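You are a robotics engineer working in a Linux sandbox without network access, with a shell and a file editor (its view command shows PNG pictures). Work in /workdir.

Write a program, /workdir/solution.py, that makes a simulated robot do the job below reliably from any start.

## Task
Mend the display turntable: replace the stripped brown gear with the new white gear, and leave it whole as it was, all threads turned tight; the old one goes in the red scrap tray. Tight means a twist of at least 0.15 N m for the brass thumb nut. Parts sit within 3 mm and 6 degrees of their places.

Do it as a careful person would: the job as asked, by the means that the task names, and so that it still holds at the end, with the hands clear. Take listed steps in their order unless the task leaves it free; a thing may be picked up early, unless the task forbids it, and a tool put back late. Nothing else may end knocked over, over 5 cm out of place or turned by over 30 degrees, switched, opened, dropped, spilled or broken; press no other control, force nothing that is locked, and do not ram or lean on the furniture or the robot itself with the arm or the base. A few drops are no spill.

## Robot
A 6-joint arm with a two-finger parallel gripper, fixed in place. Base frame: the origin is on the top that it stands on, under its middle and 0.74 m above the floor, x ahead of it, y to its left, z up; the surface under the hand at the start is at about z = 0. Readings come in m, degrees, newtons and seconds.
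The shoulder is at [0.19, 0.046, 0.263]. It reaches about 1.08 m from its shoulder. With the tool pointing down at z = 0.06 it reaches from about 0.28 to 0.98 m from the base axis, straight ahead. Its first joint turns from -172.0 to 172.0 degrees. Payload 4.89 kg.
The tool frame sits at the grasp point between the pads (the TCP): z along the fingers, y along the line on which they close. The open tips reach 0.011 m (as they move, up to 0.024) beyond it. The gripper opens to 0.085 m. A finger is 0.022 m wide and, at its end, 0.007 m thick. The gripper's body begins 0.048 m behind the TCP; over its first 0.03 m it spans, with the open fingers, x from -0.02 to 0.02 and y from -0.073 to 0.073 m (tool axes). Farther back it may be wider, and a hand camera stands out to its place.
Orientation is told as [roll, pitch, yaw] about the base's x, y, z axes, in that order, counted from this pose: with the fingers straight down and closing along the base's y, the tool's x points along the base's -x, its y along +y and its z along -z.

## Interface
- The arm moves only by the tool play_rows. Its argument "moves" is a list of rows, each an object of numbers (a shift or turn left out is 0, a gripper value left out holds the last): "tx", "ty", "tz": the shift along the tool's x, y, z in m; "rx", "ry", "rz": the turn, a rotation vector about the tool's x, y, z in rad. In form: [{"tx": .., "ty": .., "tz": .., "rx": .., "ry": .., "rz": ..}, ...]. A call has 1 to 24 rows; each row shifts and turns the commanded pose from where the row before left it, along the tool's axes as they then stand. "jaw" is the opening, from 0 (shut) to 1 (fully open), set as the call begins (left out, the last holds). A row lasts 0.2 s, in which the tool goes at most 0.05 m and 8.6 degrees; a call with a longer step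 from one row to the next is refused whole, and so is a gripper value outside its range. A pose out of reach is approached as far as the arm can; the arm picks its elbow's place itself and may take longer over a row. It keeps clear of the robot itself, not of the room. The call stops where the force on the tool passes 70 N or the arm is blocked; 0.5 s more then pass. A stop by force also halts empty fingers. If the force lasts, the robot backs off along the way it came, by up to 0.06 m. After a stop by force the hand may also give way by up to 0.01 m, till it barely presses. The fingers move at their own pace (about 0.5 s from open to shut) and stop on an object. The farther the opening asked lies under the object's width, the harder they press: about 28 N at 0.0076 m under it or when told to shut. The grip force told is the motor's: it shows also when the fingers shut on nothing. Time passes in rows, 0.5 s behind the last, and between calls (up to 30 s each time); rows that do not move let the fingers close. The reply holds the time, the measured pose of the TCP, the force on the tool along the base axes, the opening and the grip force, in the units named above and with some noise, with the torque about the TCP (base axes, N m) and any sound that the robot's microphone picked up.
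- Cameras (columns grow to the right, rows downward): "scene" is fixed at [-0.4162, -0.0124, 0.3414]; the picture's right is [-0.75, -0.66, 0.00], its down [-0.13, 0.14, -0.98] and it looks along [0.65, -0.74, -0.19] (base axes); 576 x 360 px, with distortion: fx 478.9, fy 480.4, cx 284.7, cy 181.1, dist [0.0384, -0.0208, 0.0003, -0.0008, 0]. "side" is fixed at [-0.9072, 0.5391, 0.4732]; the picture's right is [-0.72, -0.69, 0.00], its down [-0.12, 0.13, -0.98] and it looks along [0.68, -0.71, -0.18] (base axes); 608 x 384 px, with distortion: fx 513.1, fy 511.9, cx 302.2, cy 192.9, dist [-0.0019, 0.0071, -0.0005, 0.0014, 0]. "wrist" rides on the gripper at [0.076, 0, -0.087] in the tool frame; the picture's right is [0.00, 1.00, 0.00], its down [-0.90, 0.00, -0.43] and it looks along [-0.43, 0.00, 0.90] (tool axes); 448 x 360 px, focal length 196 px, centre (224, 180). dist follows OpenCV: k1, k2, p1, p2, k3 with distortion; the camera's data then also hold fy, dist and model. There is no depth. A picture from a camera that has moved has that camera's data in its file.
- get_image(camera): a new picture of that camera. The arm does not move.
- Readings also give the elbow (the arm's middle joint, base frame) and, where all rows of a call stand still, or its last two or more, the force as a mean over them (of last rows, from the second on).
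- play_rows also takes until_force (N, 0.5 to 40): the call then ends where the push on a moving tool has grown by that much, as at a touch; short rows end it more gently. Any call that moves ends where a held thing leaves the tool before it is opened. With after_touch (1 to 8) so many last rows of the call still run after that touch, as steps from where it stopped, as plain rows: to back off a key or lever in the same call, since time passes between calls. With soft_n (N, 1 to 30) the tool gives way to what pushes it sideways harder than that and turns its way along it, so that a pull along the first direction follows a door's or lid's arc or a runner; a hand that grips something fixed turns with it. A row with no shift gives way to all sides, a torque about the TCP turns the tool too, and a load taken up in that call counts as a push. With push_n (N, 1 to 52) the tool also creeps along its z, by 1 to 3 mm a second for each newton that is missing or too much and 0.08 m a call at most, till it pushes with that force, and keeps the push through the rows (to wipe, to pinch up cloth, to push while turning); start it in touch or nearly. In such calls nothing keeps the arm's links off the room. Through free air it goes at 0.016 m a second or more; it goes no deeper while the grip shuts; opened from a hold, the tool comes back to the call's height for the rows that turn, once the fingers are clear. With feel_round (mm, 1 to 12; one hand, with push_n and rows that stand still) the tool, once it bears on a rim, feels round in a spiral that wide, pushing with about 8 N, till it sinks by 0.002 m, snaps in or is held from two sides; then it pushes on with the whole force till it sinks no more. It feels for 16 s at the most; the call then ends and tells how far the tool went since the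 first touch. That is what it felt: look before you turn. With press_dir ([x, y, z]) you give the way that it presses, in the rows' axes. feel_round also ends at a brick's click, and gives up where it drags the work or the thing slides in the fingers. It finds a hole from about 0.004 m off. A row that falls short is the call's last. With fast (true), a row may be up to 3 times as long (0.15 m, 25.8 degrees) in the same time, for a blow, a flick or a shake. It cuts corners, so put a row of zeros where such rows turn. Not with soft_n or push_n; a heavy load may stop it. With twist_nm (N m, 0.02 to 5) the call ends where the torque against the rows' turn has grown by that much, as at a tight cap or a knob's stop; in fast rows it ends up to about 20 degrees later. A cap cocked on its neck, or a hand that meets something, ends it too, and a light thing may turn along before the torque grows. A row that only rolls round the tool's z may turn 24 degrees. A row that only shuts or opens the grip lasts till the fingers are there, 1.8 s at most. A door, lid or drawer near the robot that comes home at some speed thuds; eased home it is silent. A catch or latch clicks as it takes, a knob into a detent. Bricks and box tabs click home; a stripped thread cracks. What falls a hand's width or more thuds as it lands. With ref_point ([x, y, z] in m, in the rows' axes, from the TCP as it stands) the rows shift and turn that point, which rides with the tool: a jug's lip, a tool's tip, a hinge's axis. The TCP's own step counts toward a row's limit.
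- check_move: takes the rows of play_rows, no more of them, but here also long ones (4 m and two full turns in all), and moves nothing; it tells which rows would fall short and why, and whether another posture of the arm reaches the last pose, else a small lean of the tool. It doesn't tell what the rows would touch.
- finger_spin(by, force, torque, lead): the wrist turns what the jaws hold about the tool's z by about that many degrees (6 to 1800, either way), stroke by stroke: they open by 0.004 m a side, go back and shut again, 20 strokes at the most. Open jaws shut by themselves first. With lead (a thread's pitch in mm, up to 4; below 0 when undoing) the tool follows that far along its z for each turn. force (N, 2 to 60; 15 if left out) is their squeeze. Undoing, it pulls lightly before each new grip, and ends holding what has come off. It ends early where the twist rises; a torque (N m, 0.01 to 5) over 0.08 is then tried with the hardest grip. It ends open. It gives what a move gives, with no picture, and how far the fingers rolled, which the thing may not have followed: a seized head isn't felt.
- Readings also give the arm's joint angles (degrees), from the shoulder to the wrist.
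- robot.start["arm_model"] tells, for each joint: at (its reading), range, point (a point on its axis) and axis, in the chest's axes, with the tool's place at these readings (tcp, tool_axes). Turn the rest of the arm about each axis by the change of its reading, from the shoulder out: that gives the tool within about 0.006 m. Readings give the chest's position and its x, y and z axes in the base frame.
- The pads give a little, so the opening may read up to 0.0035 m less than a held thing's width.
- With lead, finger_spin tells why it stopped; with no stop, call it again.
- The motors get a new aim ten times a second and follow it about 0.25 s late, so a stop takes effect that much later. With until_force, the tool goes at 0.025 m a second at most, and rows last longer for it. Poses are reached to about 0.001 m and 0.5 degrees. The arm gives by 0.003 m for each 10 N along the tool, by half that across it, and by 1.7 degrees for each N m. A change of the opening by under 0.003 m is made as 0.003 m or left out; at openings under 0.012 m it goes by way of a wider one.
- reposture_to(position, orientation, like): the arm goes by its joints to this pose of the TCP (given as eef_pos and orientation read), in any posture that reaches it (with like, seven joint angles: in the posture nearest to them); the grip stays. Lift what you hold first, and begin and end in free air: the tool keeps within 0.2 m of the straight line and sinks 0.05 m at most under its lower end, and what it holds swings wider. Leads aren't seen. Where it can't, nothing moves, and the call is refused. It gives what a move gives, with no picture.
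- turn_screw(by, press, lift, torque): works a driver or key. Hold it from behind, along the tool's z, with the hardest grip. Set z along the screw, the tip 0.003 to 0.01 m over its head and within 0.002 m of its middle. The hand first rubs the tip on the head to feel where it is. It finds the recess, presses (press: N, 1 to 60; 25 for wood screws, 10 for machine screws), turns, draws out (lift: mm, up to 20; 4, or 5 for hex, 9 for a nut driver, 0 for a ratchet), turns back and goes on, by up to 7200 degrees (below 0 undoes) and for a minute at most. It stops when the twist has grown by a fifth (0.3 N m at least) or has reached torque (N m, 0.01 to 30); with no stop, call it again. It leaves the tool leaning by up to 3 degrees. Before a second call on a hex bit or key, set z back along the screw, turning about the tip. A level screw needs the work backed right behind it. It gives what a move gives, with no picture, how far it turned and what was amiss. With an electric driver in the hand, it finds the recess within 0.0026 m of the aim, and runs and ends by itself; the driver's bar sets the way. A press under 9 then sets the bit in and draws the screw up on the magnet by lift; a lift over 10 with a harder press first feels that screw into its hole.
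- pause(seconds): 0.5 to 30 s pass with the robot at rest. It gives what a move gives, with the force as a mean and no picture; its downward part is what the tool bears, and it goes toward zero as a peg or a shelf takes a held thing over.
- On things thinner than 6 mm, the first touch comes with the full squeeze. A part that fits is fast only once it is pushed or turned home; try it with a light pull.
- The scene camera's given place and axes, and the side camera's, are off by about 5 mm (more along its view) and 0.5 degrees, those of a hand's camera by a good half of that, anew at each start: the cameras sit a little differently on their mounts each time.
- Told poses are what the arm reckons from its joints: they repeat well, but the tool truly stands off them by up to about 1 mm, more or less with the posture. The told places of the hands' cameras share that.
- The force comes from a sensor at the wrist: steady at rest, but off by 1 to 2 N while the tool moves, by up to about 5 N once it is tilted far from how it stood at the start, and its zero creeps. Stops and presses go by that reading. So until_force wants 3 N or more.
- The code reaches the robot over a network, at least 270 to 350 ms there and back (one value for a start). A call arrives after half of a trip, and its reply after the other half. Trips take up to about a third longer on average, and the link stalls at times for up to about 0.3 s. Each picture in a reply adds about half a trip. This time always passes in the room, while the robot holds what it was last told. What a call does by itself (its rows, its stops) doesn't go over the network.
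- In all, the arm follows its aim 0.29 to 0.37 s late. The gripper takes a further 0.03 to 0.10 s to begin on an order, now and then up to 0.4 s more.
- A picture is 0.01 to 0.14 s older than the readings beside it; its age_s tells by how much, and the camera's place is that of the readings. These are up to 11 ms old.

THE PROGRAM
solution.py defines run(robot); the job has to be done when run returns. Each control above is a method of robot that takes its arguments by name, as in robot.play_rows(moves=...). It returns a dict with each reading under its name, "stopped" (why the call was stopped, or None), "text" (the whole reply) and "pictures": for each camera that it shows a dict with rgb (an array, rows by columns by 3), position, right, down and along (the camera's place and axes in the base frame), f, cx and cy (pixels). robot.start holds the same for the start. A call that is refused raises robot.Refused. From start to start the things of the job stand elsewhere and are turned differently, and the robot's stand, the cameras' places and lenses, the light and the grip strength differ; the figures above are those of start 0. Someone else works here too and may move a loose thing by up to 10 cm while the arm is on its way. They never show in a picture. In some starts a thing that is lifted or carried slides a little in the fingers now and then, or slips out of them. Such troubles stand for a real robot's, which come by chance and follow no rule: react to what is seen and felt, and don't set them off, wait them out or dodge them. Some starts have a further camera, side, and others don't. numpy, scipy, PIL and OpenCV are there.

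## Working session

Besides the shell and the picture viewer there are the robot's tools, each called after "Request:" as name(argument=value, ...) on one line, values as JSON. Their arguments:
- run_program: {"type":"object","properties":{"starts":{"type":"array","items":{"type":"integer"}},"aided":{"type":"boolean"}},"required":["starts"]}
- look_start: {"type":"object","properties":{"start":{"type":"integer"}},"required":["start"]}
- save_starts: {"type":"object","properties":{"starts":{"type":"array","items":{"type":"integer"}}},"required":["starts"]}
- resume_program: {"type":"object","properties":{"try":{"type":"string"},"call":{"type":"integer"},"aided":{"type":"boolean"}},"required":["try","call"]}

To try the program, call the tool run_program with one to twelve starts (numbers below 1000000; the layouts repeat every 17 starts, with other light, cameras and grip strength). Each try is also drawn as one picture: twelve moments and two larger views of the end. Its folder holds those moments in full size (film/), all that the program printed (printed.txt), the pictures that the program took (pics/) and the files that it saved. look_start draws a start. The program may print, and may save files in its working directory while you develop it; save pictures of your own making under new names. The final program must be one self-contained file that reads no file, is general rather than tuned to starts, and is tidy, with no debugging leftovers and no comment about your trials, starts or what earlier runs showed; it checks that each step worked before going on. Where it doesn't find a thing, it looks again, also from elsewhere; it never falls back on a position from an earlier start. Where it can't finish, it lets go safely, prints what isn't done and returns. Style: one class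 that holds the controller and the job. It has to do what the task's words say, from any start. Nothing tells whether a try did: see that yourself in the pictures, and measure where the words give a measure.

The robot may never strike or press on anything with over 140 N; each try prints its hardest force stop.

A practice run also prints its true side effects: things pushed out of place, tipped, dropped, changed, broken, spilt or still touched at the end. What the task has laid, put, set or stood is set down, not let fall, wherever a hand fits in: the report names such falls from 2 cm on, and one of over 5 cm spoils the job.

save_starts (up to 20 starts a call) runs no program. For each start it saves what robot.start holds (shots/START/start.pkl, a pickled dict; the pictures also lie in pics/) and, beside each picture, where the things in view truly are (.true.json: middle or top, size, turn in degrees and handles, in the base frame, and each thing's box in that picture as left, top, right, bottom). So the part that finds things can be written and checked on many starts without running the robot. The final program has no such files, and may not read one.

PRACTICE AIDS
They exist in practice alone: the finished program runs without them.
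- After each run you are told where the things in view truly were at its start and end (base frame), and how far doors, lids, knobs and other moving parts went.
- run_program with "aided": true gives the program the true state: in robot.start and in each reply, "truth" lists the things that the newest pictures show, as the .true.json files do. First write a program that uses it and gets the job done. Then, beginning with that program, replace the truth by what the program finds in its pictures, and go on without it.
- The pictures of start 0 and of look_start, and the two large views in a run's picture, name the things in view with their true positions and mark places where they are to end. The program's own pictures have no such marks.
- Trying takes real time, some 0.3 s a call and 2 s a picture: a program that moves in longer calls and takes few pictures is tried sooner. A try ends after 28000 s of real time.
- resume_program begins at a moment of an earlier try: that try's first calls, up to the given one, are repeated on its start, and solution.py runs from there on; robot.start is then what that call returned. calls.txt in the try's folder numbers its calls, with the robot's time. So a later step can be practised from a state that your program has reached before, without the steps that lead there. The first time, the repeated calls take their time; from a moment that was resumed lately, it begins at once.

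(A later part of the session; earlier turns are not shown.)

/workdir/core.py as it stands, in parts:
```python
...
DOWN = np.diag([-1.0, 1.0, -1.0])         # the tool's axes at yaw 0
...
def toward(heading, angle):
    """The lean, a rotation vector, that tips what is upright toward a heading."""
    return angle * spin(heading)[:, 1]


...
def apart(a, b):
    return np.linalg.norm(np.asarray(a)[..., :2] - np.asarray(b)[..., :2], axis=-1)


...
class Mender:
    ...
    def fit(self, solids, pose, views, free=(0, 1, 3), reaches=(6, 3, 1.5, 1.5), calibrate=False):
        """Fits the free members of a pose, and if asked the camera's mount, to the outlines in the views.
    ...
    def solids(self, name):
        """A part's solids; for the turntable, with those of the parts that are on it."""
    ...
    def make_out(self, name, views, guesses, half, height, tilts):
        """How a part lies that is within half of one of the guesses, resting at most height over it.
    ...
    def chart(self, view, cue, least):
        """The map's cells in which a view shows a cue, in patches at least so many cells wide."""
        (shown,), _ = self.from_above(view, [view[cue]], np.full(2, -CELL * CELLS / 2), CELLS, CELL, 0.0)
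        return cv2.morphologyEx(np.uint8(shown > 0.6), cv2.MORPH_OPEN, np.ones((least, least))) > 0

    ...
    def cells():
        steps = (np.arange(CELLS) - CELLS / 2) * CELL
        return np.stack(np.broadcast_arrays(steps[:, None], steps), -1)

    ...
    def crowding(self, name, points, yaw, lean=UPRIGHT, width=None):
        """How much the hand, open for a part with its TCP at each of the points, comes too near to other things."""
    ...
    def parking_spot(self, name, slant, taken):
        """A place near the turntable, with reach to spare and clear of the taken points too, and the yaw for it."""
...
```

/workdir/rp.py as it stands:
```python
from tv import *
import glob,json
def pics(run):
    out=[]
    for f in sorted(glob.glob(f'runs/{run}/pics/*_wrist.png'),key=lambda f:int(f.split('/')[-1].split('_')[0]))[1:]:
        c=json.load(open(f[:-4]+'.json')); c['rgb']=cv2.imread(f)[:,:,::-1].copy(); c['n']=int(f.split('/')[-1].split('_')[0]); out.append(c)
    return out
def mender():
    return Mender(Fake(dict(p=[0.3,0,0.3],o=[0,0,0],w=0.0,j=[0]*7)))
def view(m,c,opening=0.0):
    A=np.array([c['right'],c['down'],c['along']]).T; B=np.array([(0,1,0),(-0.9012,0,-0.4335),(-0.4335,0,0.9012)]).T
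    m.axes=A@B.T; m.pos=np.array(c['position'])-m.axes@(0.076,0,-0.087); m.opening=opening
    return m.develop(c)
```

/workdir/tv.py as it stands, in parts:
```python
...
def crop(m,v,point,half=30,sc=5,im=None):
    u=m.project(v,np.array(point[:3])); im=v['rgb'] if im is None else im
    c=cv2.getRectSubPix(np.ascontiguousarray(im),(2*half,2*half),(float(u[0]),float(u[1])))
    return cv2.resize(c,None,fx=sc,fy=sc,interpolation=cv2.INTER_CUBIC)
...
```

Request:
run_program(starts=[66,153,190,114,178,137,141,184,162,191,176,131])

```text
start 66: the program ran to its end; ended at 1381 s after 1456 calls; force stops 4, the hardest at 153 N; side effects: none; picture: runs/035_start66/film.png
truly, at the start (base frame, m): turntable base middle [0.209, -0.512, 0.054], turned -30.0 degrees; large blue gear middle [0.195, -0.503, 0.053], turned -30.0 degrees; new white gear middle [0.333, -0.217, 0.014], turned 133.0 degrees; red gear bridge middle [0.209, -0.512, 0.061], turned -30.0 degrees; turntable platter middle [0.195, -0.503, 0.087], turned -30.0 degrees; brass thumb nut middle [0.145, -0.474, 0.066], turned -30.0 degrees; brass thumb nut middle [0.273, -0.549, 0.066], turned -30.0 degrees; white spindle cap middle [0.195, -0.503, 0.106], turned -30.0 degrees; stripped brown gear middle [0.24, -0.528, 0.039], turned -30.0 degrees; red scrap tray top [0.27, -0.72, 0.004], turned -94.0 degrees; blue spares tray middle [0.303, -0.194, 0.006], turned -113.0 degrees; blue t-shirt middle [0.287, 0.058, 0.046], its own corners (two of the hem, then the upper outer ends) [[0.293, 0.085, 0.046], [0.195, 0.046, 0.001], [0.272, 0.084, 0.001], [0.353, -0.057, 0.001]], the middle of its top edge [0.277, 0.027, 0.008], 12% lying open
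truly, at the end (base frame, m): turntable base middle [0.206, -0.51, 0.054], turned -30.0 degrees; large blue gear middle [0.192, -0.502, 0.053], turned -29.0 degrees; new white gear middle [0.236, -0.527, 0.039], turned 47.0 degrees; red gear bridge middle [0.205, -0.51, 0.061], turned -30.0 degrees; turntable platter middle [0.081, -0.64, 0.009], turned -30.0 degrees; brass thumb nut middle [0.245, -0.339, 0.007], turned -24.0 degrees; brass thumb nut middle [0.059, -0.756, 0.007], turned 134.0 degrees; white spindle cap middle [0.305, -0.37, 0.009], turned -30.0 degrees; stripped brown gear middle [0.271, -0.719, 0.014], turned 6.0 degrees; red scrap tray top [0.27, -0.72, 0.004], turned -94.0 degrees; red scrap tray middle [0.27, -0.72, 0.011], turned -94.0 degrees; yellow duster middle [0.243, -1.026, 0.016], its own corners [[0.289, -0.993, 0.001], [0.353, -1.079, 0.001], [0.149, -0.986, 0.005], [0.131, -0.953, 0.011]], 24% lying open
Trouble: the far nut slipped out of the fingers.
Trouble: the arm did not get to [ 0.29  -0.415  0.061]: stopped in row 3: the force on the tool passed its limit at 153 N (the readings are from after the stop); the commanded pose is now the measured one.
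Trouble: the arm did not get to [ 0.29  -0.415  0.061]: stopped in row 3: the force on the tool passed its limit at 151 N (the readings are from after the stop); the commanded pose is now the measured one.
Trouble: the arm did not get to [ 0.29  -0.415  0.061]: stopped in row 3: the force on the tool passed its limit at 145 N (the readings are from after the stop); the commanded pose is now the measured one.
Trouble: the arm did not get to [ 0.29  -0.415  0.061]: stopped in row 3: the force on the tool passed its limit at 150 N (the readings are from after the stop); the commanded pose is now the measured one.
Not done: put the far nut on; put the near nut on; put the platter on; put the cap on; see that the brown gear is in the scrap tray.

start 153: the program ran to its end; ended at 1327 s after 623 calls; force stops 0; side effects: none; picture: runs/035_start153/film.png
truly, at the start (base frame, m): turntable base middle [0.161, -0.61, 0.054], turned -121.0 degrees; large blue gear middle [0.17, -0.596, 0.053], turned -121.0 degrees; new white gear middle [0.285, -0.42, 0.014], turned -150.0 degrees; red gear bridge middle [0.161, -0.61, 0.061], turned -121.0 degrees; turntable platter middle [0.17, -0.596, 0.087], turned -121.0 degrees; brass thumb nut middle [0.2, -0.546, 0.066], turned -121.0 degrees; brass thumb nut middle [0.123, -0.673, 0.066], turned -121.0 degrees; white spindle cap middle [0.17, -0.596, 0.106], turned -121.0 degrees; stripped brown gear middle [0.145, -0.64, 0.039], turned -121.0 degrees; red scrap tray top [0.311, -0.934, 0.004], turned -76.0 degrees; blue spares tray middle [0.31, -0.39, 0.006], turned -66.0 degrees; turntable leaflet middle [0.545, -0.662, 0.133], turned -85.0 degrees
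truly, at the end (base frame, m): turntable base middle [0.162, -0.611, 0.054], turned -121.0 degrees; large blue gear middle [0.17, -0.597, 0.053], turned -120.0 degrees; new white gear middle [0.144, -0.64, 0.039], turned -24.0 degrees; red gear bridge middle [0.163, -0.611, 0.061], turned -121.0 degrees; turntable platter middle [0.17, -0.598, 0.087], turned -122.0 degrees; brass thumb nut middle [0.123, -0.675, 0.066], turned -129.0 degrees; brass thumb nut middle [0.2, -0.548, 0.066], turned -136.0 degrees; white spindle cap middle [0.17, -0.597, 0.106], turned -121.0 degrees; stripped brown gear middle [0.307, -0.91, 0.014], turned 7.0 degrees; red scrap tray top [0.311, -0.934, 0.004], turned -76.0 degrees; red scrap tray middle [0.311, -0.934, 0.011], turned -76.0 degrees; turntable leaflet middle [0.545, -0.662, 0.133], turned -85.0 degrees; yellow duster middle [0.243, -1.176, 0.016], its own corners [[0.289, -1.143, 0.001], [0.353, -1.229, 0.001], [0.149, -1.136, 0.005], [0.131, -1.103, 0.011]], 24% lying open
The far nut bears a twist of 0.24 N m.
The near nut bears a twist of 0.26 N m.
The turntable is mended.

start 190: the program ran to its end; ended at 559 s after 286 calls; force stops 0; side effects: none; picture: runs/035_start190/film.png
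truly, at the start (base frame, m): turntable base middle [0.164, -0.613, 0.054], turned -104.0 degrees; large blue gear middle [0.167, -0.597, 0.053], turned -104.0 degrees; new white gear middle [0.292, -0.392, 0.014], turned -102.0 degrees; red gear bridge middle [0.164, -0.613, 0.061], turned -104.0 degrees; turntable platter middle [0.167, -0.597, 0.087], turned -104.0 degrees; brass thumb nut middle [0.181, -0.541, 0.066], turned -104.0 degrees; brass thumb nut middle [0.146, -0.685, 0.066], turned -104.0 degrees; white spindle cap middle [0.167, -0.597, 0.106], turned -104.0 degrees; stripped brown gear middle [0.157, -0.647, 0.039], turned -104.0 degrees; red scrap tray top [0.271, -0.904, 0.004], turned -103.0 degrees; blue spares tray middle [0.307, -0.372, 0.006], turned -83.0 degrees; turntable leaflet middle [0.531, -0.638, 0.133], turned -101.0 degrees
truly, at the end (base frame, m): turntable base middle [0.164, -0.612, 0.054], turned -104.0 degrees; large blue gear middle [0.168, -0.597, 0.053], turned -104.0 degrees; new white gear middle [0.292, -0.392, 0.014], turned -102.0 degrees; red gear bridge middle [0.165, -0.612, 0.061], turned -104.0 degrees; turntable platter middle [0.08, -0.806, 0.009], turned -104.0 degrees; brass thumb nut middle [0.321, -0.715, 0.007], turned -107.0 degrees; brass thumb nut middle [0.351, -0.566, 0.007], turned -97.0 degrees; white spindle cap middle [0.335, -0.641, 0.009], turned -104.0 degrees; stripped brown gear middle [0.158, -0.646, 0.039], turned -104.0 degrees; red scrap tray top [0.271, -0.904, 0.004], turned -103.0 degrees; blue spares tray middle [0.307, -0.372, 0.006], turned -83.0 degrees; red scrap tray middle [0.271, -0.904, 0.011], turned -103.0 degrees
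Trouble: the arm did not get to [-0.009 -0.58   0.155]: it fell short.
Trouble: the arm did not get to [-0.009 -0.58   0.155]: it fell short.
Trouble: the arm did not get to [-0.009 -0.58   0.155]: it fell short.
Trouble: the arm did not get to [-0.009 -0.58   0.155]: it fell short.
Trouble: the arm did not get to [-0.009 -0.58   0.155]: it fell short.
Not done: take the bridge off; take the brown gear off; put the white gear on; put the bridge on; put the far nut on; put the near nut on; put the platter on; put the cap on; see that the brown gear is in the scrap tray.

start 114: the program ran to its end; ended at 1298 s after 571 calls; force stops 0; side effects: none; picture: runs/035_start114/film.png
truly, at the start (base frame, m): turntable base middle [0.331, -0.676, 0.054], turned -61.0 degrees; large blue gear middle [0.323, -0.662, 0.053], turned -61.0 degrees; new white gear middle [0.298, -0.373, 0.014], turned -111.0 degrees; red gear bridge middle [0.331, -0.676, 0.061], turned -61.0 degrees; turntable platter middle [0.323, -0.662, 0.087], turned -61.0 degrees; brass thumb nut middle [0.295, -0.611, 0.066], turned -61.0 degrees; brass thumb nut middle [0.367, -0.74, 0.066], turned -61.0 degrees; white spindle cap middle [0.323, -0.662, 0.106], turned -61.0 degrees; stripped brown gear middle [0.349, -0.705, 0.039], turned -61.0 degrees; red scrap tray top [0.279, -0.921, 0.004], turned -91.0 degrees
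truly, at the end (base frame, m): turntable base middle [0.327, -0.675, 0.054], turned -62.0 degrees; large blue gear middle [0.32, -0.661, 0.053], turned -61.0 degrees; new white gear middle [0.344, -0.706, 0.039], turned -104.0 degrees; red gear bridge middle [0.327, -0.675, 0.061], turned -61.0 degrees; turntable platter middle [0.32, -0.662, 0.087], turned -61.0 degrees; brass thumb nut middle [0.292, -0.61, 0.066], turned -60.0 degrees; brass thumb nut middle [0.363, -0.741, 0.066], turned -88.0 degrees; white spindle cap middle [0.32, -0.661, 0.106], turned -61.0 degrees; stripped brown gear middle [0.277, -0.899, 0.014], turned -85.0 degrees; red scrap tray top [0.279, -0.921, 0.004], turned -91.0 degrees; red scrap tray middle [0.279, -0.921, 0.011], turned -91.0 degrees; turntable leaflet middle [0.571, -0.686, 0.133], turned -90.0 degrees; yellow duster middle [0.243, -1.176, 0.016], its own corners [[0.289, -1.143, 0.001], [0.353, -1.229, 0.001], [0.149, -1.136, 0.005], [0.131, -1.103, 0.011]], 24% lying open
The far nut bears a twist of 0.30 N m.
The near nut bears a twist of 0.25 N m.
The turntable is mended.

start 178: the program ran to its end; ended at 1350 s after 570 calls; force stops 0; side effects: none; picture: runs/035_start178/film.png
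truly, at the start (base frame, m): turntable base middle [0.334, -0.703, 0.054], turned -71.0 degrees; large blue gear middle [0.329, -0.688, 0.053], turned -71.0 degrees; new white gear middle [0.324, -0.362, 0.014], turned -75.0 degrees; red gear bridge middle [0.334, -0.703, 0.061], turned -71.0 degrees; turntable platter middle [0.329, -0.688, 0.087], turned -71.0 degrees; brass thumb nut middle [0.31, -0.633, 0.066], turned -71.0 degrees; brass thumb nut middle [0.359, -0.773, 0.066], turned -71.0 degrees; white spindle cap middle [0.329, -0.688, 0.106], turned -71.0 degrees; stripped brown gear middle [0.347, -0.735, 0.039], turned -71.0 degrees; red scrap tray top [0.277, -0.928, 0.004], turned -102.0 degrees
truly, at the end (base frame, m): turntable base middle [0.331, -0.703, 0.054], turned -71.0 degrees; large blue gear middle [0.327, -0.688, 0.053], turned -71.0 degrees; new white gear middle [0.343, -0.736, 0.039], turned -73.0 degrees; red gear bridge middle [0.332, -0.703, 0.061], turned -71.0 degrees; turntable platter middle [0.326, -0.688, 0.087], turned -71.0 degrees; brass thumb nut middle [0.308, -0.633, 0.066], turned -79.0 degrees; brass thumb nut middle [0.355, -0.773, 0.066], turned -75.0 degrees; white spindle cap middle [0.326, -0.688, 0.106], turned -72.0 degrees; stripped brown gear middle [0.276, -0.906, 0.014], turned -99.0 degrees; red scrap tray top [0.277, -0.928, 0.004], turned -102.0 degrees; red scrap tray middle [0.277, -0.928, 0.011], turned -102.0 degrees; turntable leaflet middle [0.559, -0.583, 0.133], turned -93.0 degrees; yellow duster middle [0.243, -1.176, 0.016], its own corners [[0.289, -1.143, 0.001], [0.353, -1.229, 0.001], [0.149, -1.136, 0.005], [0.131, -1.103, 0.011]], 24% lying open
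The far nut bears a twist of 0.22 N m.
The near nut bears a twist of 0.25 N m.
The turntable is mended.

start 137: the program ran to its end; ended at 1360 s after 579 calls; force stops 0; side effects: none; picture: runs/035_start137/film.png
truly, at the start (base frame, m): turntable base middle [0.287, -0.618, 0.054], turned -132.0 degrees; large blue gear middle [0.297, -0.606, 0.053], turned -132.0 degrees; new white gear middle [0.311, -0.338, 0.014], turned -178.0 degrees; red gear bridge middle [0.287, -0.618, 0.061], turned -132.0 degrees; turntable platter middle [0.297, -0.606, 0.087], turned -132.0 degrees; brass thumb nut middle [0.336, -0.563, 0.066], turned -132.0 degrees; brass thumb nut middle [0.237, -0.673, 0.066], turned -132.0 degrees; white spindle cap middle [0.297, -0.606, 0.106], turned -132.0 degrees; stripped brown gear middle [0.265, -0.645, 0.039], turned -132.0 degrees; red scrap tray top [0.27, -0.87, 0.004], turned -85.0 degrees; blue spares tray middle [0.339, -0.364, 0.006], turned -90.0 degrees; blue t-shirt middle [0.287, -0.092, 0.046], its own corners (two of the hem, then the upper outer ends) [[0.293, -0.065, 0.046], [0.195, -0.104, 0.001], [0.272, -0.067, 0.001], [0.353, -0.208, 0.001]], the middle of its top edge [0.277, -0.123, 0.008], 12% lying open; turntable leaflet middle [0.521, -0.68, 0.133], turned -91.0 degrees
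truly, at the end (base frame, m): turntable base middle [0.286, -0.616, 0.054], turned -131.0 degrees; large blue gear middle [0.297, -0.604, 0.053], turned -131.0 degrees; new white gear middle [0.263, -0.642, 0.039], turned 107.0 degrees; red gear bridge middle [0.286, -0.616, 0.061], turned -131.0 degrees; turntable platter middle [0.297, -0.604, 0.087], turned -131.0 degrees; brass thumb nut middle [0.335, -0.561, 0.066], turned -152.0 degrees; brass thumb nut middle [0.237, -0.671, 0.066], turned -151.0 degrees; white spindle cap middle [0.297, -0.604, 0.106], turned -131.0 degrees; stripped brown gear middle [0.272, -0.87, 0.014], turned -85.0 degrees; red scrap tray top [0.27, -0.87, 0.004], turned -85.0 degrees; red scrap tray middle [0.27, -0.87, 0.011], turned -85.0 degrees; turntable leaflet middle [0.521, -0.68, 0.133], turned -91.0 degrees; yellow duster middle [0.243, -1.176, 0.016], its own corners [[0.288, -1.143, 0.001], [0.353, -1.23, 0.001], [0.149, -1.136, 0.005], [0.131, -1.103, 0.011]], 24% lying open
The far nut bears a twist of 0.24 N m.
The near nut bears a twist of 0.33 N m.
Trouble: the platter slipped out of the fingers.
The turntable is mended.

start 141: the program ran to its end; ended at 1381 s after 608 calls; force stops 0; side effects: none; picture: runs/035_start141/film.png
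truly, at the start (base frame, m): turntable base middle [0.282, -0.468, 0.054], turned -146.0 degrees; large blue gear middle [0.295, -0.459, 0.053], turned -146.0 degrees; new white gear middle [0.316, -0.191, 0.014], turned -60.0 degrees; red gear bridge middle [0.282, -0.468, 0.061], turned -146.0 degrees; turntable platter middle [0.295, -0.459, 0.087], turned -146.0 degrees; brass thumb nut middle [0.343, -0.427, 0.066], turned -146.0 degrees; brass thumb nut middle [0.221, -0.51, 0.066], turned -146.0 degrees; white spindle cap middle [0.295, -0.459, 0.106], turned -146.0 degrees; stripped brown gear middle [0.254, -0.489, 0.039], turned -146.0 degrees; red scrap tray top [0.309, -0.703, 0.004], turned -80.0 degrees
truly, at the end (base frame, m): turntable base middle [0.283, -0.466, 0.054], turned -145.0 degrees; large blue gear middle [0.296, -0.456, 0.053], turned -145.0 degrees; new white gear middle [0.255, -0.485, 0.039], turned 172.0 degrees; red gear bridge middle [0.284, -0.465, 0.061], turned -145.0 degrees; turntable platter middle [0.297, -0.456, 0.087], turned -146.0 degrees; brass thumb nut middle [0.344, -0.423, 0.066], turned -173.0 degrees; brass thumb nut middle [0.223, -0.508, 0.066], turned -153.0 degrees; white spindle cap middle [0.296, -0.457, 0.106], turned -145.0 degrees; stripped brown gear middle [0.312, -0.704, 0.014], turned -81.0 degrees; red scrap tray top [0.309, -0.703, 0.004], turned -80.0 degrees; red scrap tray middle [0.309, -0.703, 0.011], turned -80.0 degrees; turntable leaflet middle [0.533, -0.535, 0.133], turned -88.0 degrees; yellow duster middle [0.243, -1.026, 0.016], its own corners [[0.288, -0.993, 0.001], [0.353, -1.08, 0.001], [0.149, -0.986, 0.005], [0.131, -0.953, 0.011]], 24% lying open
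The far nut bears a twist of 0.25 N m.
The near nut bears a twist of 0.26 N m.
The turntable is mended.

start 184: the program ran to its end; ended at 1326 s after 583 calls; force stops 0; side effects: none; picture: runs/035_start184/film.png
truly, at the start (base frame, m): turntable base middle [0.193, -0.631, 0.054], turned -86.0 degrees; large blue gear middle [0.192, -0.615, 0.053], turned -86.0 degrees; new white gear middle [0.357, -0.44, 0.014], turned 122.0 degrees; red gear bridge middle [0.193, -0.631, 0.061], turned -86.0 degrees; turntable platter middle [0.192, -0.615, 0.087], turned -86.0 degrees; brass thumb nut middle [0.188, -0.557, 0.066], turned -86.0 degrees; brass thumb nut middle [0.198, -0.705, 0.066], turned -86.0 degrees; white spindle cap middle [0.192, -0.615, 0.106], turned -86.0 degrees; stripped brown gear middle [0.197, -0.665, 0.039], turned -86.0 degrees; red scrap tray top [0.268, -0.869, 0.004], turned -75.0 degrees; blue spares tray middle [0.339, -0.434, 0.006], turned -96.0 degrees; turntable leaflet middle [0.53, -0.587, 0.133], turned -89.0 degrees
truly, at the end (base frame, m): turntable base middle [0.192, -0.627, 0.054], turned -86.0 degrees; large blue gear middle [0.191, -0.611, 0.053], turned -86.0 degrees; new white gear middle [0.194, -0.661, 0.039], turned -29.0 degrees; red gear bridge middle [0.191, -0.626, 0.061], turned -86.0 degrees; turntable platter middle [0.191, -0.611, 0.087], turned -87.0 degrees; brass thumb nut middle [0.187, -0.553, 0.066], turned -97.0 degrees; brass thumb nut middle [0.196, -0.701, 0.066], turned -100.0 degrees; white spindle cap middle [0.191, -0.611, 0.106], turned -86.0 degrees; stripped brown gear middle [0.269, -0.869, 0.014], turned -70.0 degrees; red scrap tray top [0.268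, -0.869, 0.004], turned -75.0 degrees; red scrap tray middle [0.268, -0.869, 0.011], turned -75.0 degrees; turntable leaflet middle [0.53, -0.587, 0.133], turned -89.0 degrees; yellow duster middle [0.243, -1.176, 0.016], its own corners [[0.288, -1.143, 0.001], [0.353, -1.23, 0.001], [0.149, -1.136, 0.005], [0.131, -1.103, 0.011]], 24% lying open
The far nut bears a twist of 0.25 N m.
The near nut bears a twist of 0.23 N m.
The turntable is mended.

start 162: the program ran to its end; ended at 1304 s after 574 calls; force stops 0; side effects: none; picture: runs/035_start162/film.png
truly, at the start (base frame, m): turntable base middle [0.257, -0.559, 0.054], turned -76.0 degrees; large blue gear middle [0.253, -0.543, 0.053], turned -76.0 degrees; new white gear middle [0.302, -0.275, 0.014], turned -86.0 degrees; red gear bridge middle [0.257, -0.559, 0.061], turned -76.0 degrees; turntable platter middle [0.253, -0.543, 0.087], turned -76.0 degrees; brass thumb nut middle [0.239, -0.487, 0.066], turned -76.0 degrees; brass thumb nut middle [0.275, -0.631, 0.066], turned -76.0 degrees; white spindle cap middle [0.253, -0.543, 0.106], turned -76.0 degrees; stripped brown gear middle [0.267, -0.592, 0.039], turned -76.0 degrees; red scrap tray top [0.319, -0.791, 0.004], turned -98.0 degrees
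truly, at the end (base frame, m): turntable base middle [0.255, -0.556, 0.054], turned -76.0 degrees; large blue gear middle [0.252, -0.541, 0.053], turned -76.0 degrees; new white gear middle [0.264, -0.59, 0.039], turned -158.0 degrees; red gear bridge middle [0.255, -0.556, 0.061], turned -76.0 degrees; turntable platter middle [0.251, -0.541, 0.087], turned -76.0 degrees; brass thumb nut middle [0.238, -0.485, 0.066], turned -104.0 degrees; brass thumb nut middle [0.273, -0.628, 0.066], turned -97.0 degrees; white spindle cap middle [0.251, -0.541, 0.106], turned -76.0 degrees; stripped brown gear middle [0.319, -0.788, 0.014], turned -6.0 degrees; red scrap tray top [0.319, -0.791, 0.004], turned -98.0 degrees; red scrap tray middle [0.319, -0.791, 0.011], turned -98.0 degrees; turntable leaflet middle [0.538, -0.522, 0.133], turned -100.0 degrees; yellow duster middle [0.243, -1.026, 0.016], its own corners [[0.289, -0.993, 0.001], [0.353, -1.079, 0.001], [0.149, -0.986, 0.005], [0.131, -0.953, 0.011]], 24% lying open
The far nut bears a twist of 0.24 N m.
The near nut bears a twist of 0.25 N m.
The turntable is mended.

start 191: the program ran to its end; ended at 1372 s after 599 calls; force stops 0; side effects: none; picture: runs/035_start191/film.png
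truly, at the start (base frame, m): turntable base middle [0.659, 0.209, 0.054], turned -2.0 degrees; large blue gear middle [0.643, 0.209, 0.053], turned -2.0 degrees; new white gear middle [0.35, 0.331, 0.014], turned -92.0 degrees; red gear bridge middle [0.659, 0.209, 0.061], turned -2.0 degrees; turntable platter middle [0.643, 0.209, 0.087], turned -2.0 degrees; brass thumb nut middle [0.585, 0.211, 0.066], turned -2.0 degrees; brass thumb nut middle [0.733, 0.206, 0.066], turned -2.0 degrees; white spindle cap middle [0.643, 0.209, 0.106], turned -2.0 degrees; stripped brown gear middle [0.694, 0.209, 0.039], turned -2.0 degrees; red scrap tray top [0.868, 0.306, 0.004], turned 10.0 degrees; blue spares tray middle [0.375, 0.309, 0.006], turned 7.0 degrees
truly, at the end (base frame, m): turntable base middle [0.657, 0.205, 0.054], turned -2.0 degrees; large blue gear middle [0.641, 0.206, 0.053], turned -2.0 degrees; new white gear middle [0.691, 0.203, 0.039], turned -105.0 degrees; red gear bridge middle [0.657, 0.206, 0.061], turned -2.0 degrees; turntable platter middle [0.641, 0.206, 0.087], turned -2.0 degrees; brass thumb nut middle [0.583, 0.208, 0.066], turned -17.0 degrees; brass thumb nut middle [0.731, 0.202, 0.066], turned -13.0 degrees; white spindle cap middle [0.641, 0.205, 0.106], turned -2.0 degrees; stripped brown gear middle [0.869, 0.306, 0.014], turned 8.0 degrees; red scrap tray top [0.868, 0.306, 0.004], turned 10.0 degrees; red scrap tray middle [0.868, 0.306, 0.011], turned 10.0 degrees; turntable leaflet middle [0.599, 0.52, 0.133], turned 6.0 degrees; yellow duster middle [1.126, 0.243, 0.016], its own corners [[1.093, 0.288, 0.001], [1.18, 0.353, 0.001], [1.086, 0.149, 0.005], [1.053, 0.131, 0.011]], 24% lying open
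The far nut bears a twist of 0.24 N m.
The near nut bears a twist of 0.29 N m.
Trouble: the fingers missed the platter.
The turntable is mended.

start 176: the program ran to its end; ended at 1135 s after 631 calls; force stops 0; side effects: none; picture: runs/035_start176/film.png
truly, at the start (base frame, m): turntable base middle [0.245, -0.533, 0.054], turned -117.0 degrees; large blue gear middle [0.252, -0.519, 0.053], turned -117.0 degrees; new white gear middle [0.296, -0.178, 0.014], turned -167.0 degrees; red gear bridge middle [0.245, -0.533, 0.061], turned -117.0 degrees; turntable platter middle [0.252, -0.519, 0.087], turned -117.0 degrees; brass thumb nut middle [0.279, -0.468, 0.066], turned -117.0 degrees; brass thumb nut middle [0.211, -0.599, 0.066], turned -117.0 degrees; white spindle cap middle [0.252, -0.519, 0.106], turned -117.0 degrees; red scrap tray top [0.293, -0.746, 0.004], turned -89.0 degrees; blue spares tray middle [0.304, -0.217, 0.006], turned -109.0 degrees
truly, at the end (base frame, m): turntable base middle [0.243, -0.529, 0.054], turned -116.0 degrees; large blue gear middle [0.25, -0.515, 0.053], turned -118.0 degrees; new white gear middle [0.227, -0.561, 0.039], turned 146.0 degrees; red gear bridge middle [0.242, -0.53, 0.061], turned -116.0 degrees; turntable platter middle [0.095, -0.685, 0.009], turned -117.0 degrees; brass thumb nut middle [-0.042, -0.579, 0.007], turned -118.0 degrees; brass thumb nut middle [0.21, -0.596, 0.066], turned -171.0 degrees; white spindle cap middle [0.065, -0.505, 0.009], turned -118.0 degrees; stripped brown gear middle [0.295, -0.744, 0.014], turned -6.0 degrees; red scrap tray top [0.293, -0.746, 0.004], turned -89.0 degrees; red scrap tray middle [0.293, -0.746, 0.011], turned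 -89.0 degrees
The far nut bears a twist of 0.25 N m.
Trouble: the fingers missed the near nut.
Trouble: the near nut lies out of reach.
Trouble: the near nut lies out of reach.
Trouble: the near nut lies out of reach.
Trouble: the near nut lies out of reach.
Not done: put the near nut on; put the platter on; put the cap on; see that the brown gear is in the scrap tray.

start 131: the program ran to its end; ended at 1270 s after 566 calls; force stops 0; side effects: none; picture: runs/035_start131/film.png
truly, at the start (base frame, m): turntable base middle [0.331, -0.676, 0.054], turned -61.0 degrees; large blue gear middle [0.323, -0.662, 0.053], turned -61.0 degrees; new white gear middle [0.298, -0.373, 0.014], turned -111.0 degrees; red gear bridge middle [0.331, -0.676, 0.061], turned -61.0 degrees; turntable platter middle [0.323, -0.662, 0.087], turned -61.0 degrees; brass thumb nut middle [0.295, -0.611, 0.066], turned -61.0 degrees; brass thumb nut middle [0.367, -0.74, 0.066], turned -61.0 degrees; white spindle cap middle [0.323, -0.662, 0.106], turned -61.0 degrees; stripped brown gear middle [0.349, -0.705, 0.039], turned -61.0 degrees; red scrap tray top [0.279, -0.921, 0.004], turned -91.0 degrees; blue spares tray middle [0.329, -0.384, 0.006], turned -64.0 degrees; blue t-shirt middle [0.287, -0.092, 0.046], its own corners (two of the hem, then the upper outer ends) [[0.293, -0.065, 0.046], [0.195, -0.104, 0.001], [0.272, -0.066, 0.001], [0.353, -0.207, 0.001]], the middle of its top edge [0.277, -0.123, 0.008], 12% lying open
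truly, at the end (base frame, m): turntable base middle [0.325, -0.675, 0.054], turned -60.0 degrees; large blue gear middle [0.318, -0.661, 0.053], turned -61.0 degrees; new white gear middle [0.343, -0.705, 0.039], turned -98.0 degrees; red gear bridge middle [0.325, -0.675, 0.061], turned -60.0 degrees; turntable platter middle [0.318, -0.662, 0.087], turned -61.0 degrees; brass thumb nut middle [0.362, -0.74, 0.066], turned -61.0 degrees; brass thumb nut middle [0.289, -0.611, 0.066], turned -75.0 degrees; white spindle cap middle [0.317, -0.661, 0.106], turned -60.0 degrees; stripped brown gear middle [0.278, -0.899, 0.014], turned -84.0 degrees; red scrap tray top [0.279, -0.921, 0.004], turned -91.0 degrees; red scrap tray middle [0.279, -0.921, 0.011], turned -91.0 degrees; turntable leaflet middle [0.571, -0.686, 0.133], turned -90.0 degrees; yellow duster middle [0.243, -1.176, 0.016], its own corners [[0.289, -1.143, 0.001], [0.353, -1.229, 0.001], [0.149, -1.136, 0.005], [0.131, -1.103, 0.011]], 24% lying open
The far nut bears a twist of 0.22 N m.
The near nut bears a twist of 0.23 N m.
The turntable is mended.
```

```bash
cd /workdir; ls runs | grep "^03"; cat > t26.py <<'E'
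from rp import *
import sys
run=sys.argv[1]; P=pics(run); T={int(l.split()[0]):l.split()[1] for l in open(f'runs/{run}/calls.txt')}
m=mender()
for c in P:
    if c['n']<int(sys.argv[2]): continue
    A=np.array([c['right'],c['down'],c['along']]).T; B=np.array([(0,1,0),(-0.9012,0,-0.4335),(-0.4335,0,0.9012)]).T
    ax=A@B.T; pos=np.array(c['position'])-ax@(0.076,0,-0.087); e=Rotation.from_matrix(ax@DOWN).as_euler('xyz',degrees=True)
    print(c['n'],T.get(c['n']-1),np.array2string(pos,precision=3),e.round(0))
E
python3 t26.py 035_start66 0 | tail -62; grep -c check_move runs/035_start66/calls.txt
```

```text
035_start114
035_start131
035_start137
035_start141
035_start153
035_start162
035_start176
035_start178
035_start184
035_start190
035_start191
035_start66
7 7.6 [ 0.257 -0.413  0.37 ] [-0.  0.  9.]
9 10.3 [ 0.21  -0.517  0.37 ] [ 0. -0.  2.]
12 17.9 [ 0.21  -0.516  0.37 ] [  0.  -0. -88.]
14 20.3 [ 0.211 -0.516  0.37 ] [  -0.    0. -178.]
18 24.8 [ 0.181 -0.517  0.25 ] [  -0.    0. -178.]
20 28.9 [ 0.196 -0.511  0.144] [  -0.    0. -178.]
23 36.2 [ 0.207 -0.56   0.145] [ -0.   0. -88.]
25 38.6 [ 0.238 -0.51   0.145] [-0.  0.  2.]
29 45.1 [ 0.193 -0.504  0.155] [  0.   0. -30.]
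40 61.4 [ 0.303 -0.369  0.155] [  0.  -0. -30.]
52 82.8 [ 0.053 -0.626  0.155] [ -0.   0. -30.]
54 88.1 [ 0.193 -0.503  0.155] [ -0.  -0. -30.]
72 126.0 [ 0.143 -0.473  0.155] [  0.   0. -30.]
158 315.8 [ 0.243 -0.339  0.155] [  0.   0. -30.]
167 335.6 [ 0.271 -0.547  0.155] [  0.  -0. -30.]
308 592.5 [ 0.064 -0.759  0.155] [  0.   0. -30.]
331 633.6 [-0.012 -0.773  0.155] [  0.   0. -88.]
334 638.8 [ 0.215 -0.516  0.154] [ -0.   0. -31.]
349 666.8 [ 0.235 -0.527  0.154] [  0.   0. -30.]
358 688.1 [ 0.33  -0.711  0.22 ] [-0. -0.  6.]
368 709.0 [ 0.361 -0.166  0.155] [-0.  0. 60.]
371 712.8 [ 0.363 -0.166  0.099] [-0.  0. 60.]
379 726.1 [ 0.236 -0.527  0.154] [  0.   0. -30.]
394 758.0 [-0.01  -0.834  0.154] [  0.   0. -88.]
396 765.4 [-0.01  -0.834  0.154] [  0.   0. -88.]
403 773.7 [ 0.215 -0.514  0.155] [  0.   0. -30.]
417 778.7 [ 0.115 -0.79   0.156] [ -0.  -0. -30.]
420 779.8 [ 0.115 -0.79   0.1  ] [ -0.  -0. -30.]
429 783.0 [ 0.063 -0.759  0.2  ] [   0.    0. -100.]
435 785.1 [ 0.051 -0.813  0.07 ] [ -0.   0. -11.]
437 785.8 [ 0.031 -0.869  0.07 ] [   0.    0. -100.]
439 786.5 [ 0.033 -0.809  0.07 ] [  0.   0. 170.]
547 832.8 [ 0.319 -0.354  0.154] [   0.    0. -133.]
676 938.6 [ 0.289 -0.414  0.154] [   0.    0. -133.]
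693 944.6 [ 0.063 -0.76   0.152] [  1.   0. -30.]
702 947.8 [ 0.064 -0.76   0.199] [  0.   0. -99.]
708 950.1 [ 0.067 -0.757  0.07 ] [  0.  -0. -10.]
710 950.8 [ 0.046 -0.813  0.07 ] [   0.    0. -100.]
712 951.5 [ 0.048 -0.754  0.069] [  0.   0. 170.]
821 998.1 [ 0.319 -0.354  0.155] [   0.    0. -133.]
949 1103.8 [ 0.29  -0.414  0.155] [   0.    0. -133.]
966 1109.8 [ 0.064 -0.76   0.155] [ -0.   0. -30.]
976 1113.3 [ 0.065 -0.76   0.2  ] [  -0.    0. -100.]
981 1115.1 [ 0.061 -0.753  0.07 ] [  0.   0. -11.]
983 1115.8 [ 0.041 -0.809  0.069] [  -0.    0. -101.]
985 1116.5 [ 0.042 -0.749  0.07 ] [ -0.   0. 169.]
1094 1163.0 [ 0.32  -0.355  0.156] [  -0.    0. -133.]
1222 1268.7 [ 0.29  -0.414  0.155] [  -0.    0. -133.]
1239 1274.7 [ 0.063 -0.761  0.152] [  0.   0. -30.]
1248 1278.0 [ 0.064 -0.76   0.2  ] [  0.   0. -99.]
1254 1280.2 [ 0.068 -0.757  0.07 ] [  0.  -0. -10.]
1256 1280.9 [ 0.048 -0.814  0.07 ] [   0.    0. -100.]
1258 1281.6 [ 0.049 -0.754  0.07 ] [  0.   0. 170.]
1367 1328.5 [ 0.319 -0.354  0.155] [   0.    0. -133.]
1494 None [ 0.289 -0.414  0.154] [   0.    0. -133.]
1512 None [ 0.064 -0.761  0.152] [  1.  -0. -30.]
967
```

View /workdir/runs/035_start66/film.png

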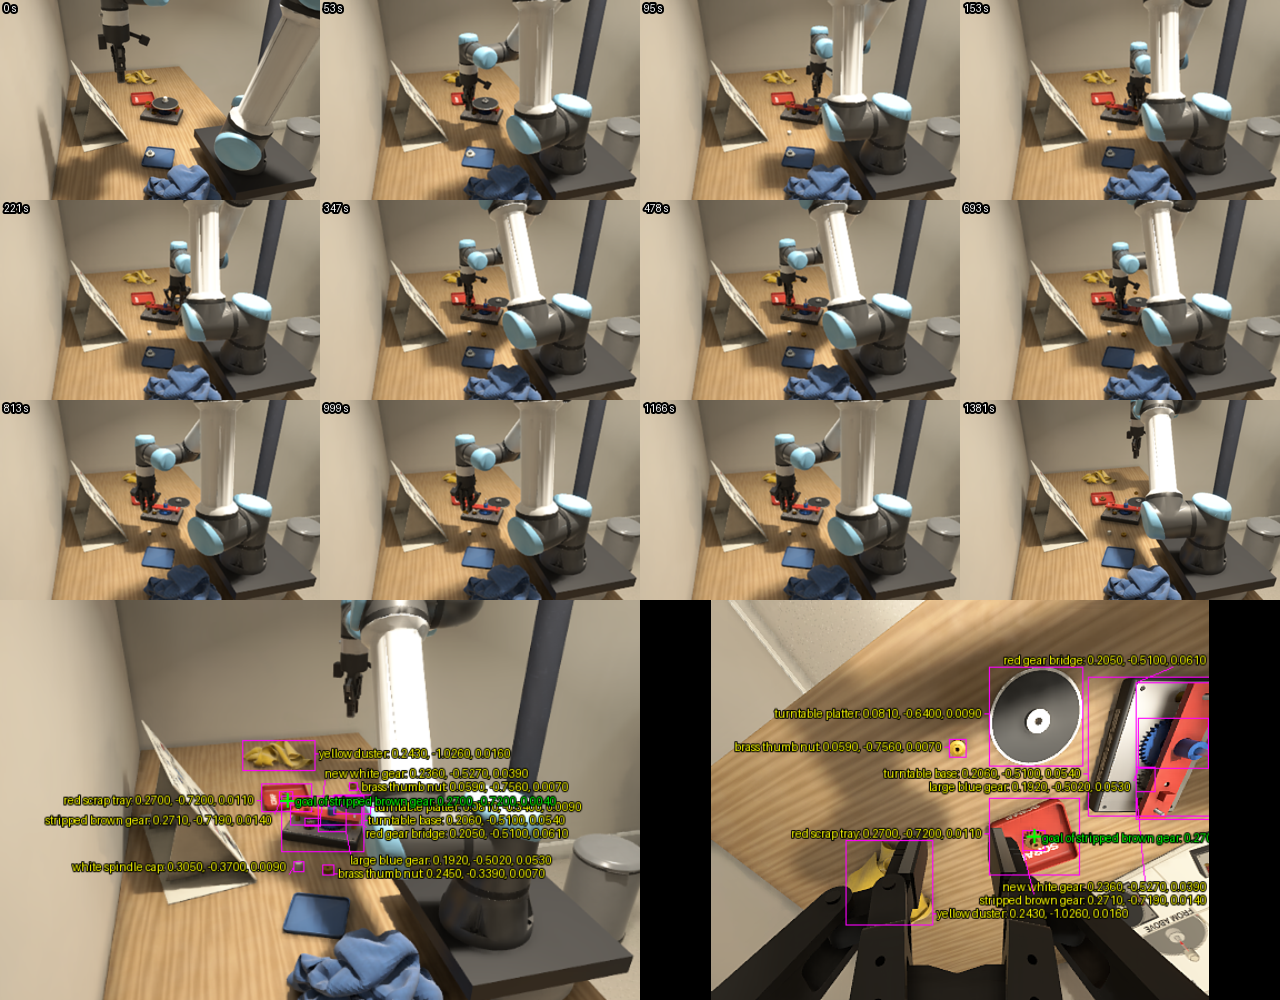

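```bash
cd /workdir; cat > t27.py <<'E'
from rp import *
P={c['n']:c for c in pics('035_start66')}; m=mender(); view(m,P[7])
m.base=np.array([0.2055,-0.51,0,-30]); m.fitted=['white gear','bridge']
for n in (7,9,12,14):
    v=view(m,P[n]); m.bare|=m.chart(v,'wood',3)&(apart(m.cells(),v['position'])<0.55)
m.fitted=["brown gear", "bridge", "far nut", "near nut", "platter", "cap"]
vs=[view(m,P[n],0.085) for n in (18,20,23,25)]; b=np.array([0.209,-0.512,0,-30.])
for k in range(4): b,q=m.fit(m.solids('turntable'),b,[view(m,P[14])]+vs[:k+1],calibrate=True)
m.fitted=['white gear','bridge']
m.loose={'platter':np.array([0.053,-0.626,0,-30]),'near nut':np.array([0.245,-0.339,0,0]),'cap':np.array([0.305,-0.37,0,0]),'scrap tray':np.array([0.27,-0.72,0,-4]),'brown gear':np.array([0.27,-0.72,0.004,0]),'far nut':np.array([0.064,-0.759,0,0])}
ims=[]
for ns,g in (((435,437,439),(0.041,-0.811)),((708,710,712),(0.057,-0.755))):
    vs=[view(m,P[n],0.085) for n in ns]; q,f,R=m.make_out('far nut',vs,[np.array([*g,0,0])],0.008,0.006,(45,90,180))
    print(ns,round(q,2),f.round(3),'tilt',np.degrees(np.arccos(R[2,2].clip(-1,1))))
    ims+=[crop(m,v,(*g,0.007),40,4) for v in vs]
a=np.hstack(ims[:3]); b=np.hstack(ims[3:]); c=np.hstack([cv2.resize(P[n]['rgb'],(480,386)) for n in (547,676)])
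cv2.imwrite('tmp/m.png',np.vstack([a,b,c])[:,:,::-1])
for yaw,ang in ((-133,55),(-133,-35),(-88,55),(-43,55),(2,55)):
    print(yaw,ang,'crowding',m.crowding('far nut',np.array([0.29,-0.415,0.022]),yaw,toward(yaw,ang)).round(3))
import pickle; pickle.dump((m.bare,m.base,m.loose,m.fitted),open('tmp/s66.pkl','wb'))
log=[]
def reaches(pts,yaw,lean): log.append((np.round(pts[0][:2],2).tolist(),round(yaw))); return False
m.reaches=reaches
try: m.parking_spot('far nut',55,np.zeros((0,2)))
except RuntimeError: print(log)
E
python3 t27.py
```

```text
(435, 437, 439) 0.24 [ 0.04 -0.81  0.01] tilt 180.0
(708, 710, 712) 0.28 [ 0.06 -0.76  0.01] tilt 180.0
-133 55 crowding 0.0
-133 -35 crowding 0.032
-88 55 crowding 0.02
-43 55 crowding 0.079
2 55 crowding 0.169
[([0.04, -0.4], -88), ([0.06, -0.36], -88), ([0.08, -0.32], -43), ([0.02, -0.44], -88), ([0.12, -0.31], -43), ([0.18, -0.31], -43), ([0.1, -0.32], -88), ([-0.02, -0.4], -88), ([0.08, -0.73], -88), ([-0.02, -0.36], -88), ([0.04, -0.32], -88), ([0.1, -0.34], 2), ([-0.02, -0.44], -88), ([0.08, -0.37], -43), ([0.14, -0.31], -88), ([0.16, -0.28], -43), ([0.11, -0.28], -88), ([0.1, -0.28], -43), ([0.18, -0.32], -178), ([0.18, -0.31], -88), ([0.04, -0.74], -88), ([0.1, -0.74], -43), ([0.04, -0.4], -43), ([0.11, -0.31], -133), ([0.11, -0.72], -133), ([0.08, -0.78], -88), ([0.1, -0.24], -133), ([0.04, -0.73], -43), ([-0.02, -0.7], -88), ([0.14, -0.32], 2), ([0.04, -0.36], -43), ([0.1, -0.36], -133), ([0.12, -0.7], -88), ([0.04, -0.44], -43), ([0.08, -0.4], -88), ([0.08, -0.28], -133), ([0.04, -0.78], -43), ([0.16, -0.34], -43), ([0.08, -0.38], 2), ([0.2, -0.36], -43), ([0.18, -0.34], 2), ([0.06, -0.38], -133), ([0.14, -0.32], -178), ([0.12, -0.36], -88), ([0.02, -0.49], -88), ([0.12, -0.78], -43), ([0.11, -0.88], 2), ([0.06, -0.32],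 -133), ([0.05, -0.36], 2), ([0.32, -0.36], -133), ([0.06, -0.3], -88), ([0.12, -0.26], -133), ([0.04, -0.82], -43), ([0.05, -0.3], -43), ([0.12, -0.25], -43), ([0.34, -0.42], -88), ([0.14, -0.34], -133), ([0.18, -0.36], -88), ([-0.01, -0.31], -88), ([0.2, -0.37], -178), ([0.05, -0.31], 2), ([0.16, -0.26], -88), ([0.05, -0.42], 2), ([-0.01, -0.74], -88), ([0.08, -0.74], -133), ([0.16, -0.28], -178), ([0.23, -0.38], -43), ([0.08, -0.79], -43), ([0.26, -0.34], -178), ([0.29, -0.38], -133), ([0.04, -0.54], -88), ([0.23, -0.32], -43), ([0.12, -0.37], -43), ([0.12, -0.37], 2), ([0.0, -0.32], -43), ([0.12, -0.74], -88), ([0.08, -0.24], -43), ([0.26, -0.4], -88), ([0.04, -0.49], -43), ([0.08, -0.44], -43), ([0.06, -0.48], -88), ([0.11, -0.3], -178), ([0.02, -0.28], -88), ([0.08, -0.43], -133), ([0.24, -0.38], -133), ([0.24, -0.38], -178), ([0.12, -0.2], -133), ([0.32, -0.42], -133), ([0.16, -0.88], 2), ([0.14, -0.22], -88), ([0.14, -0.61], 2), ([0.11, -0.36], -178), ([0.16, -0.86], -178), ([0.08, -0.44], 2), ([0.11, -0.3], 2), ([0.05, -0.25], -133), ([0.2, -0.37], -133), ([-0.01, -0.76], -43), ([0.35, -0.32], -133), ([0.16, -0.61], -178), ([-0.01, -0.8], -43), ([0.05, -0.26], 2), ([0.17, -0.24], -43), ([0.05, -0.22], 2), ([0.17, -0.26], 2), ([0.16, -0.37], -178), ([0.42, -0.25], -133), ([0.04, -0.42], -133), ([0.06, -0.88], 2), ([0.11, -0.7], -43), ([0.38, -0.3], -133), ([0.46, -0.22], -133), ([-0.01, -0.72], -43), ([-0.04, -0.6], -88), ([0.23, -0.34], 2), ([0.34, -0.46], -88), ([0.1, -0.25], 2), ([0.12, -0.25], -178), ([0.04, -0.7], -88), ([0.26, -0.42], -43)]
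```

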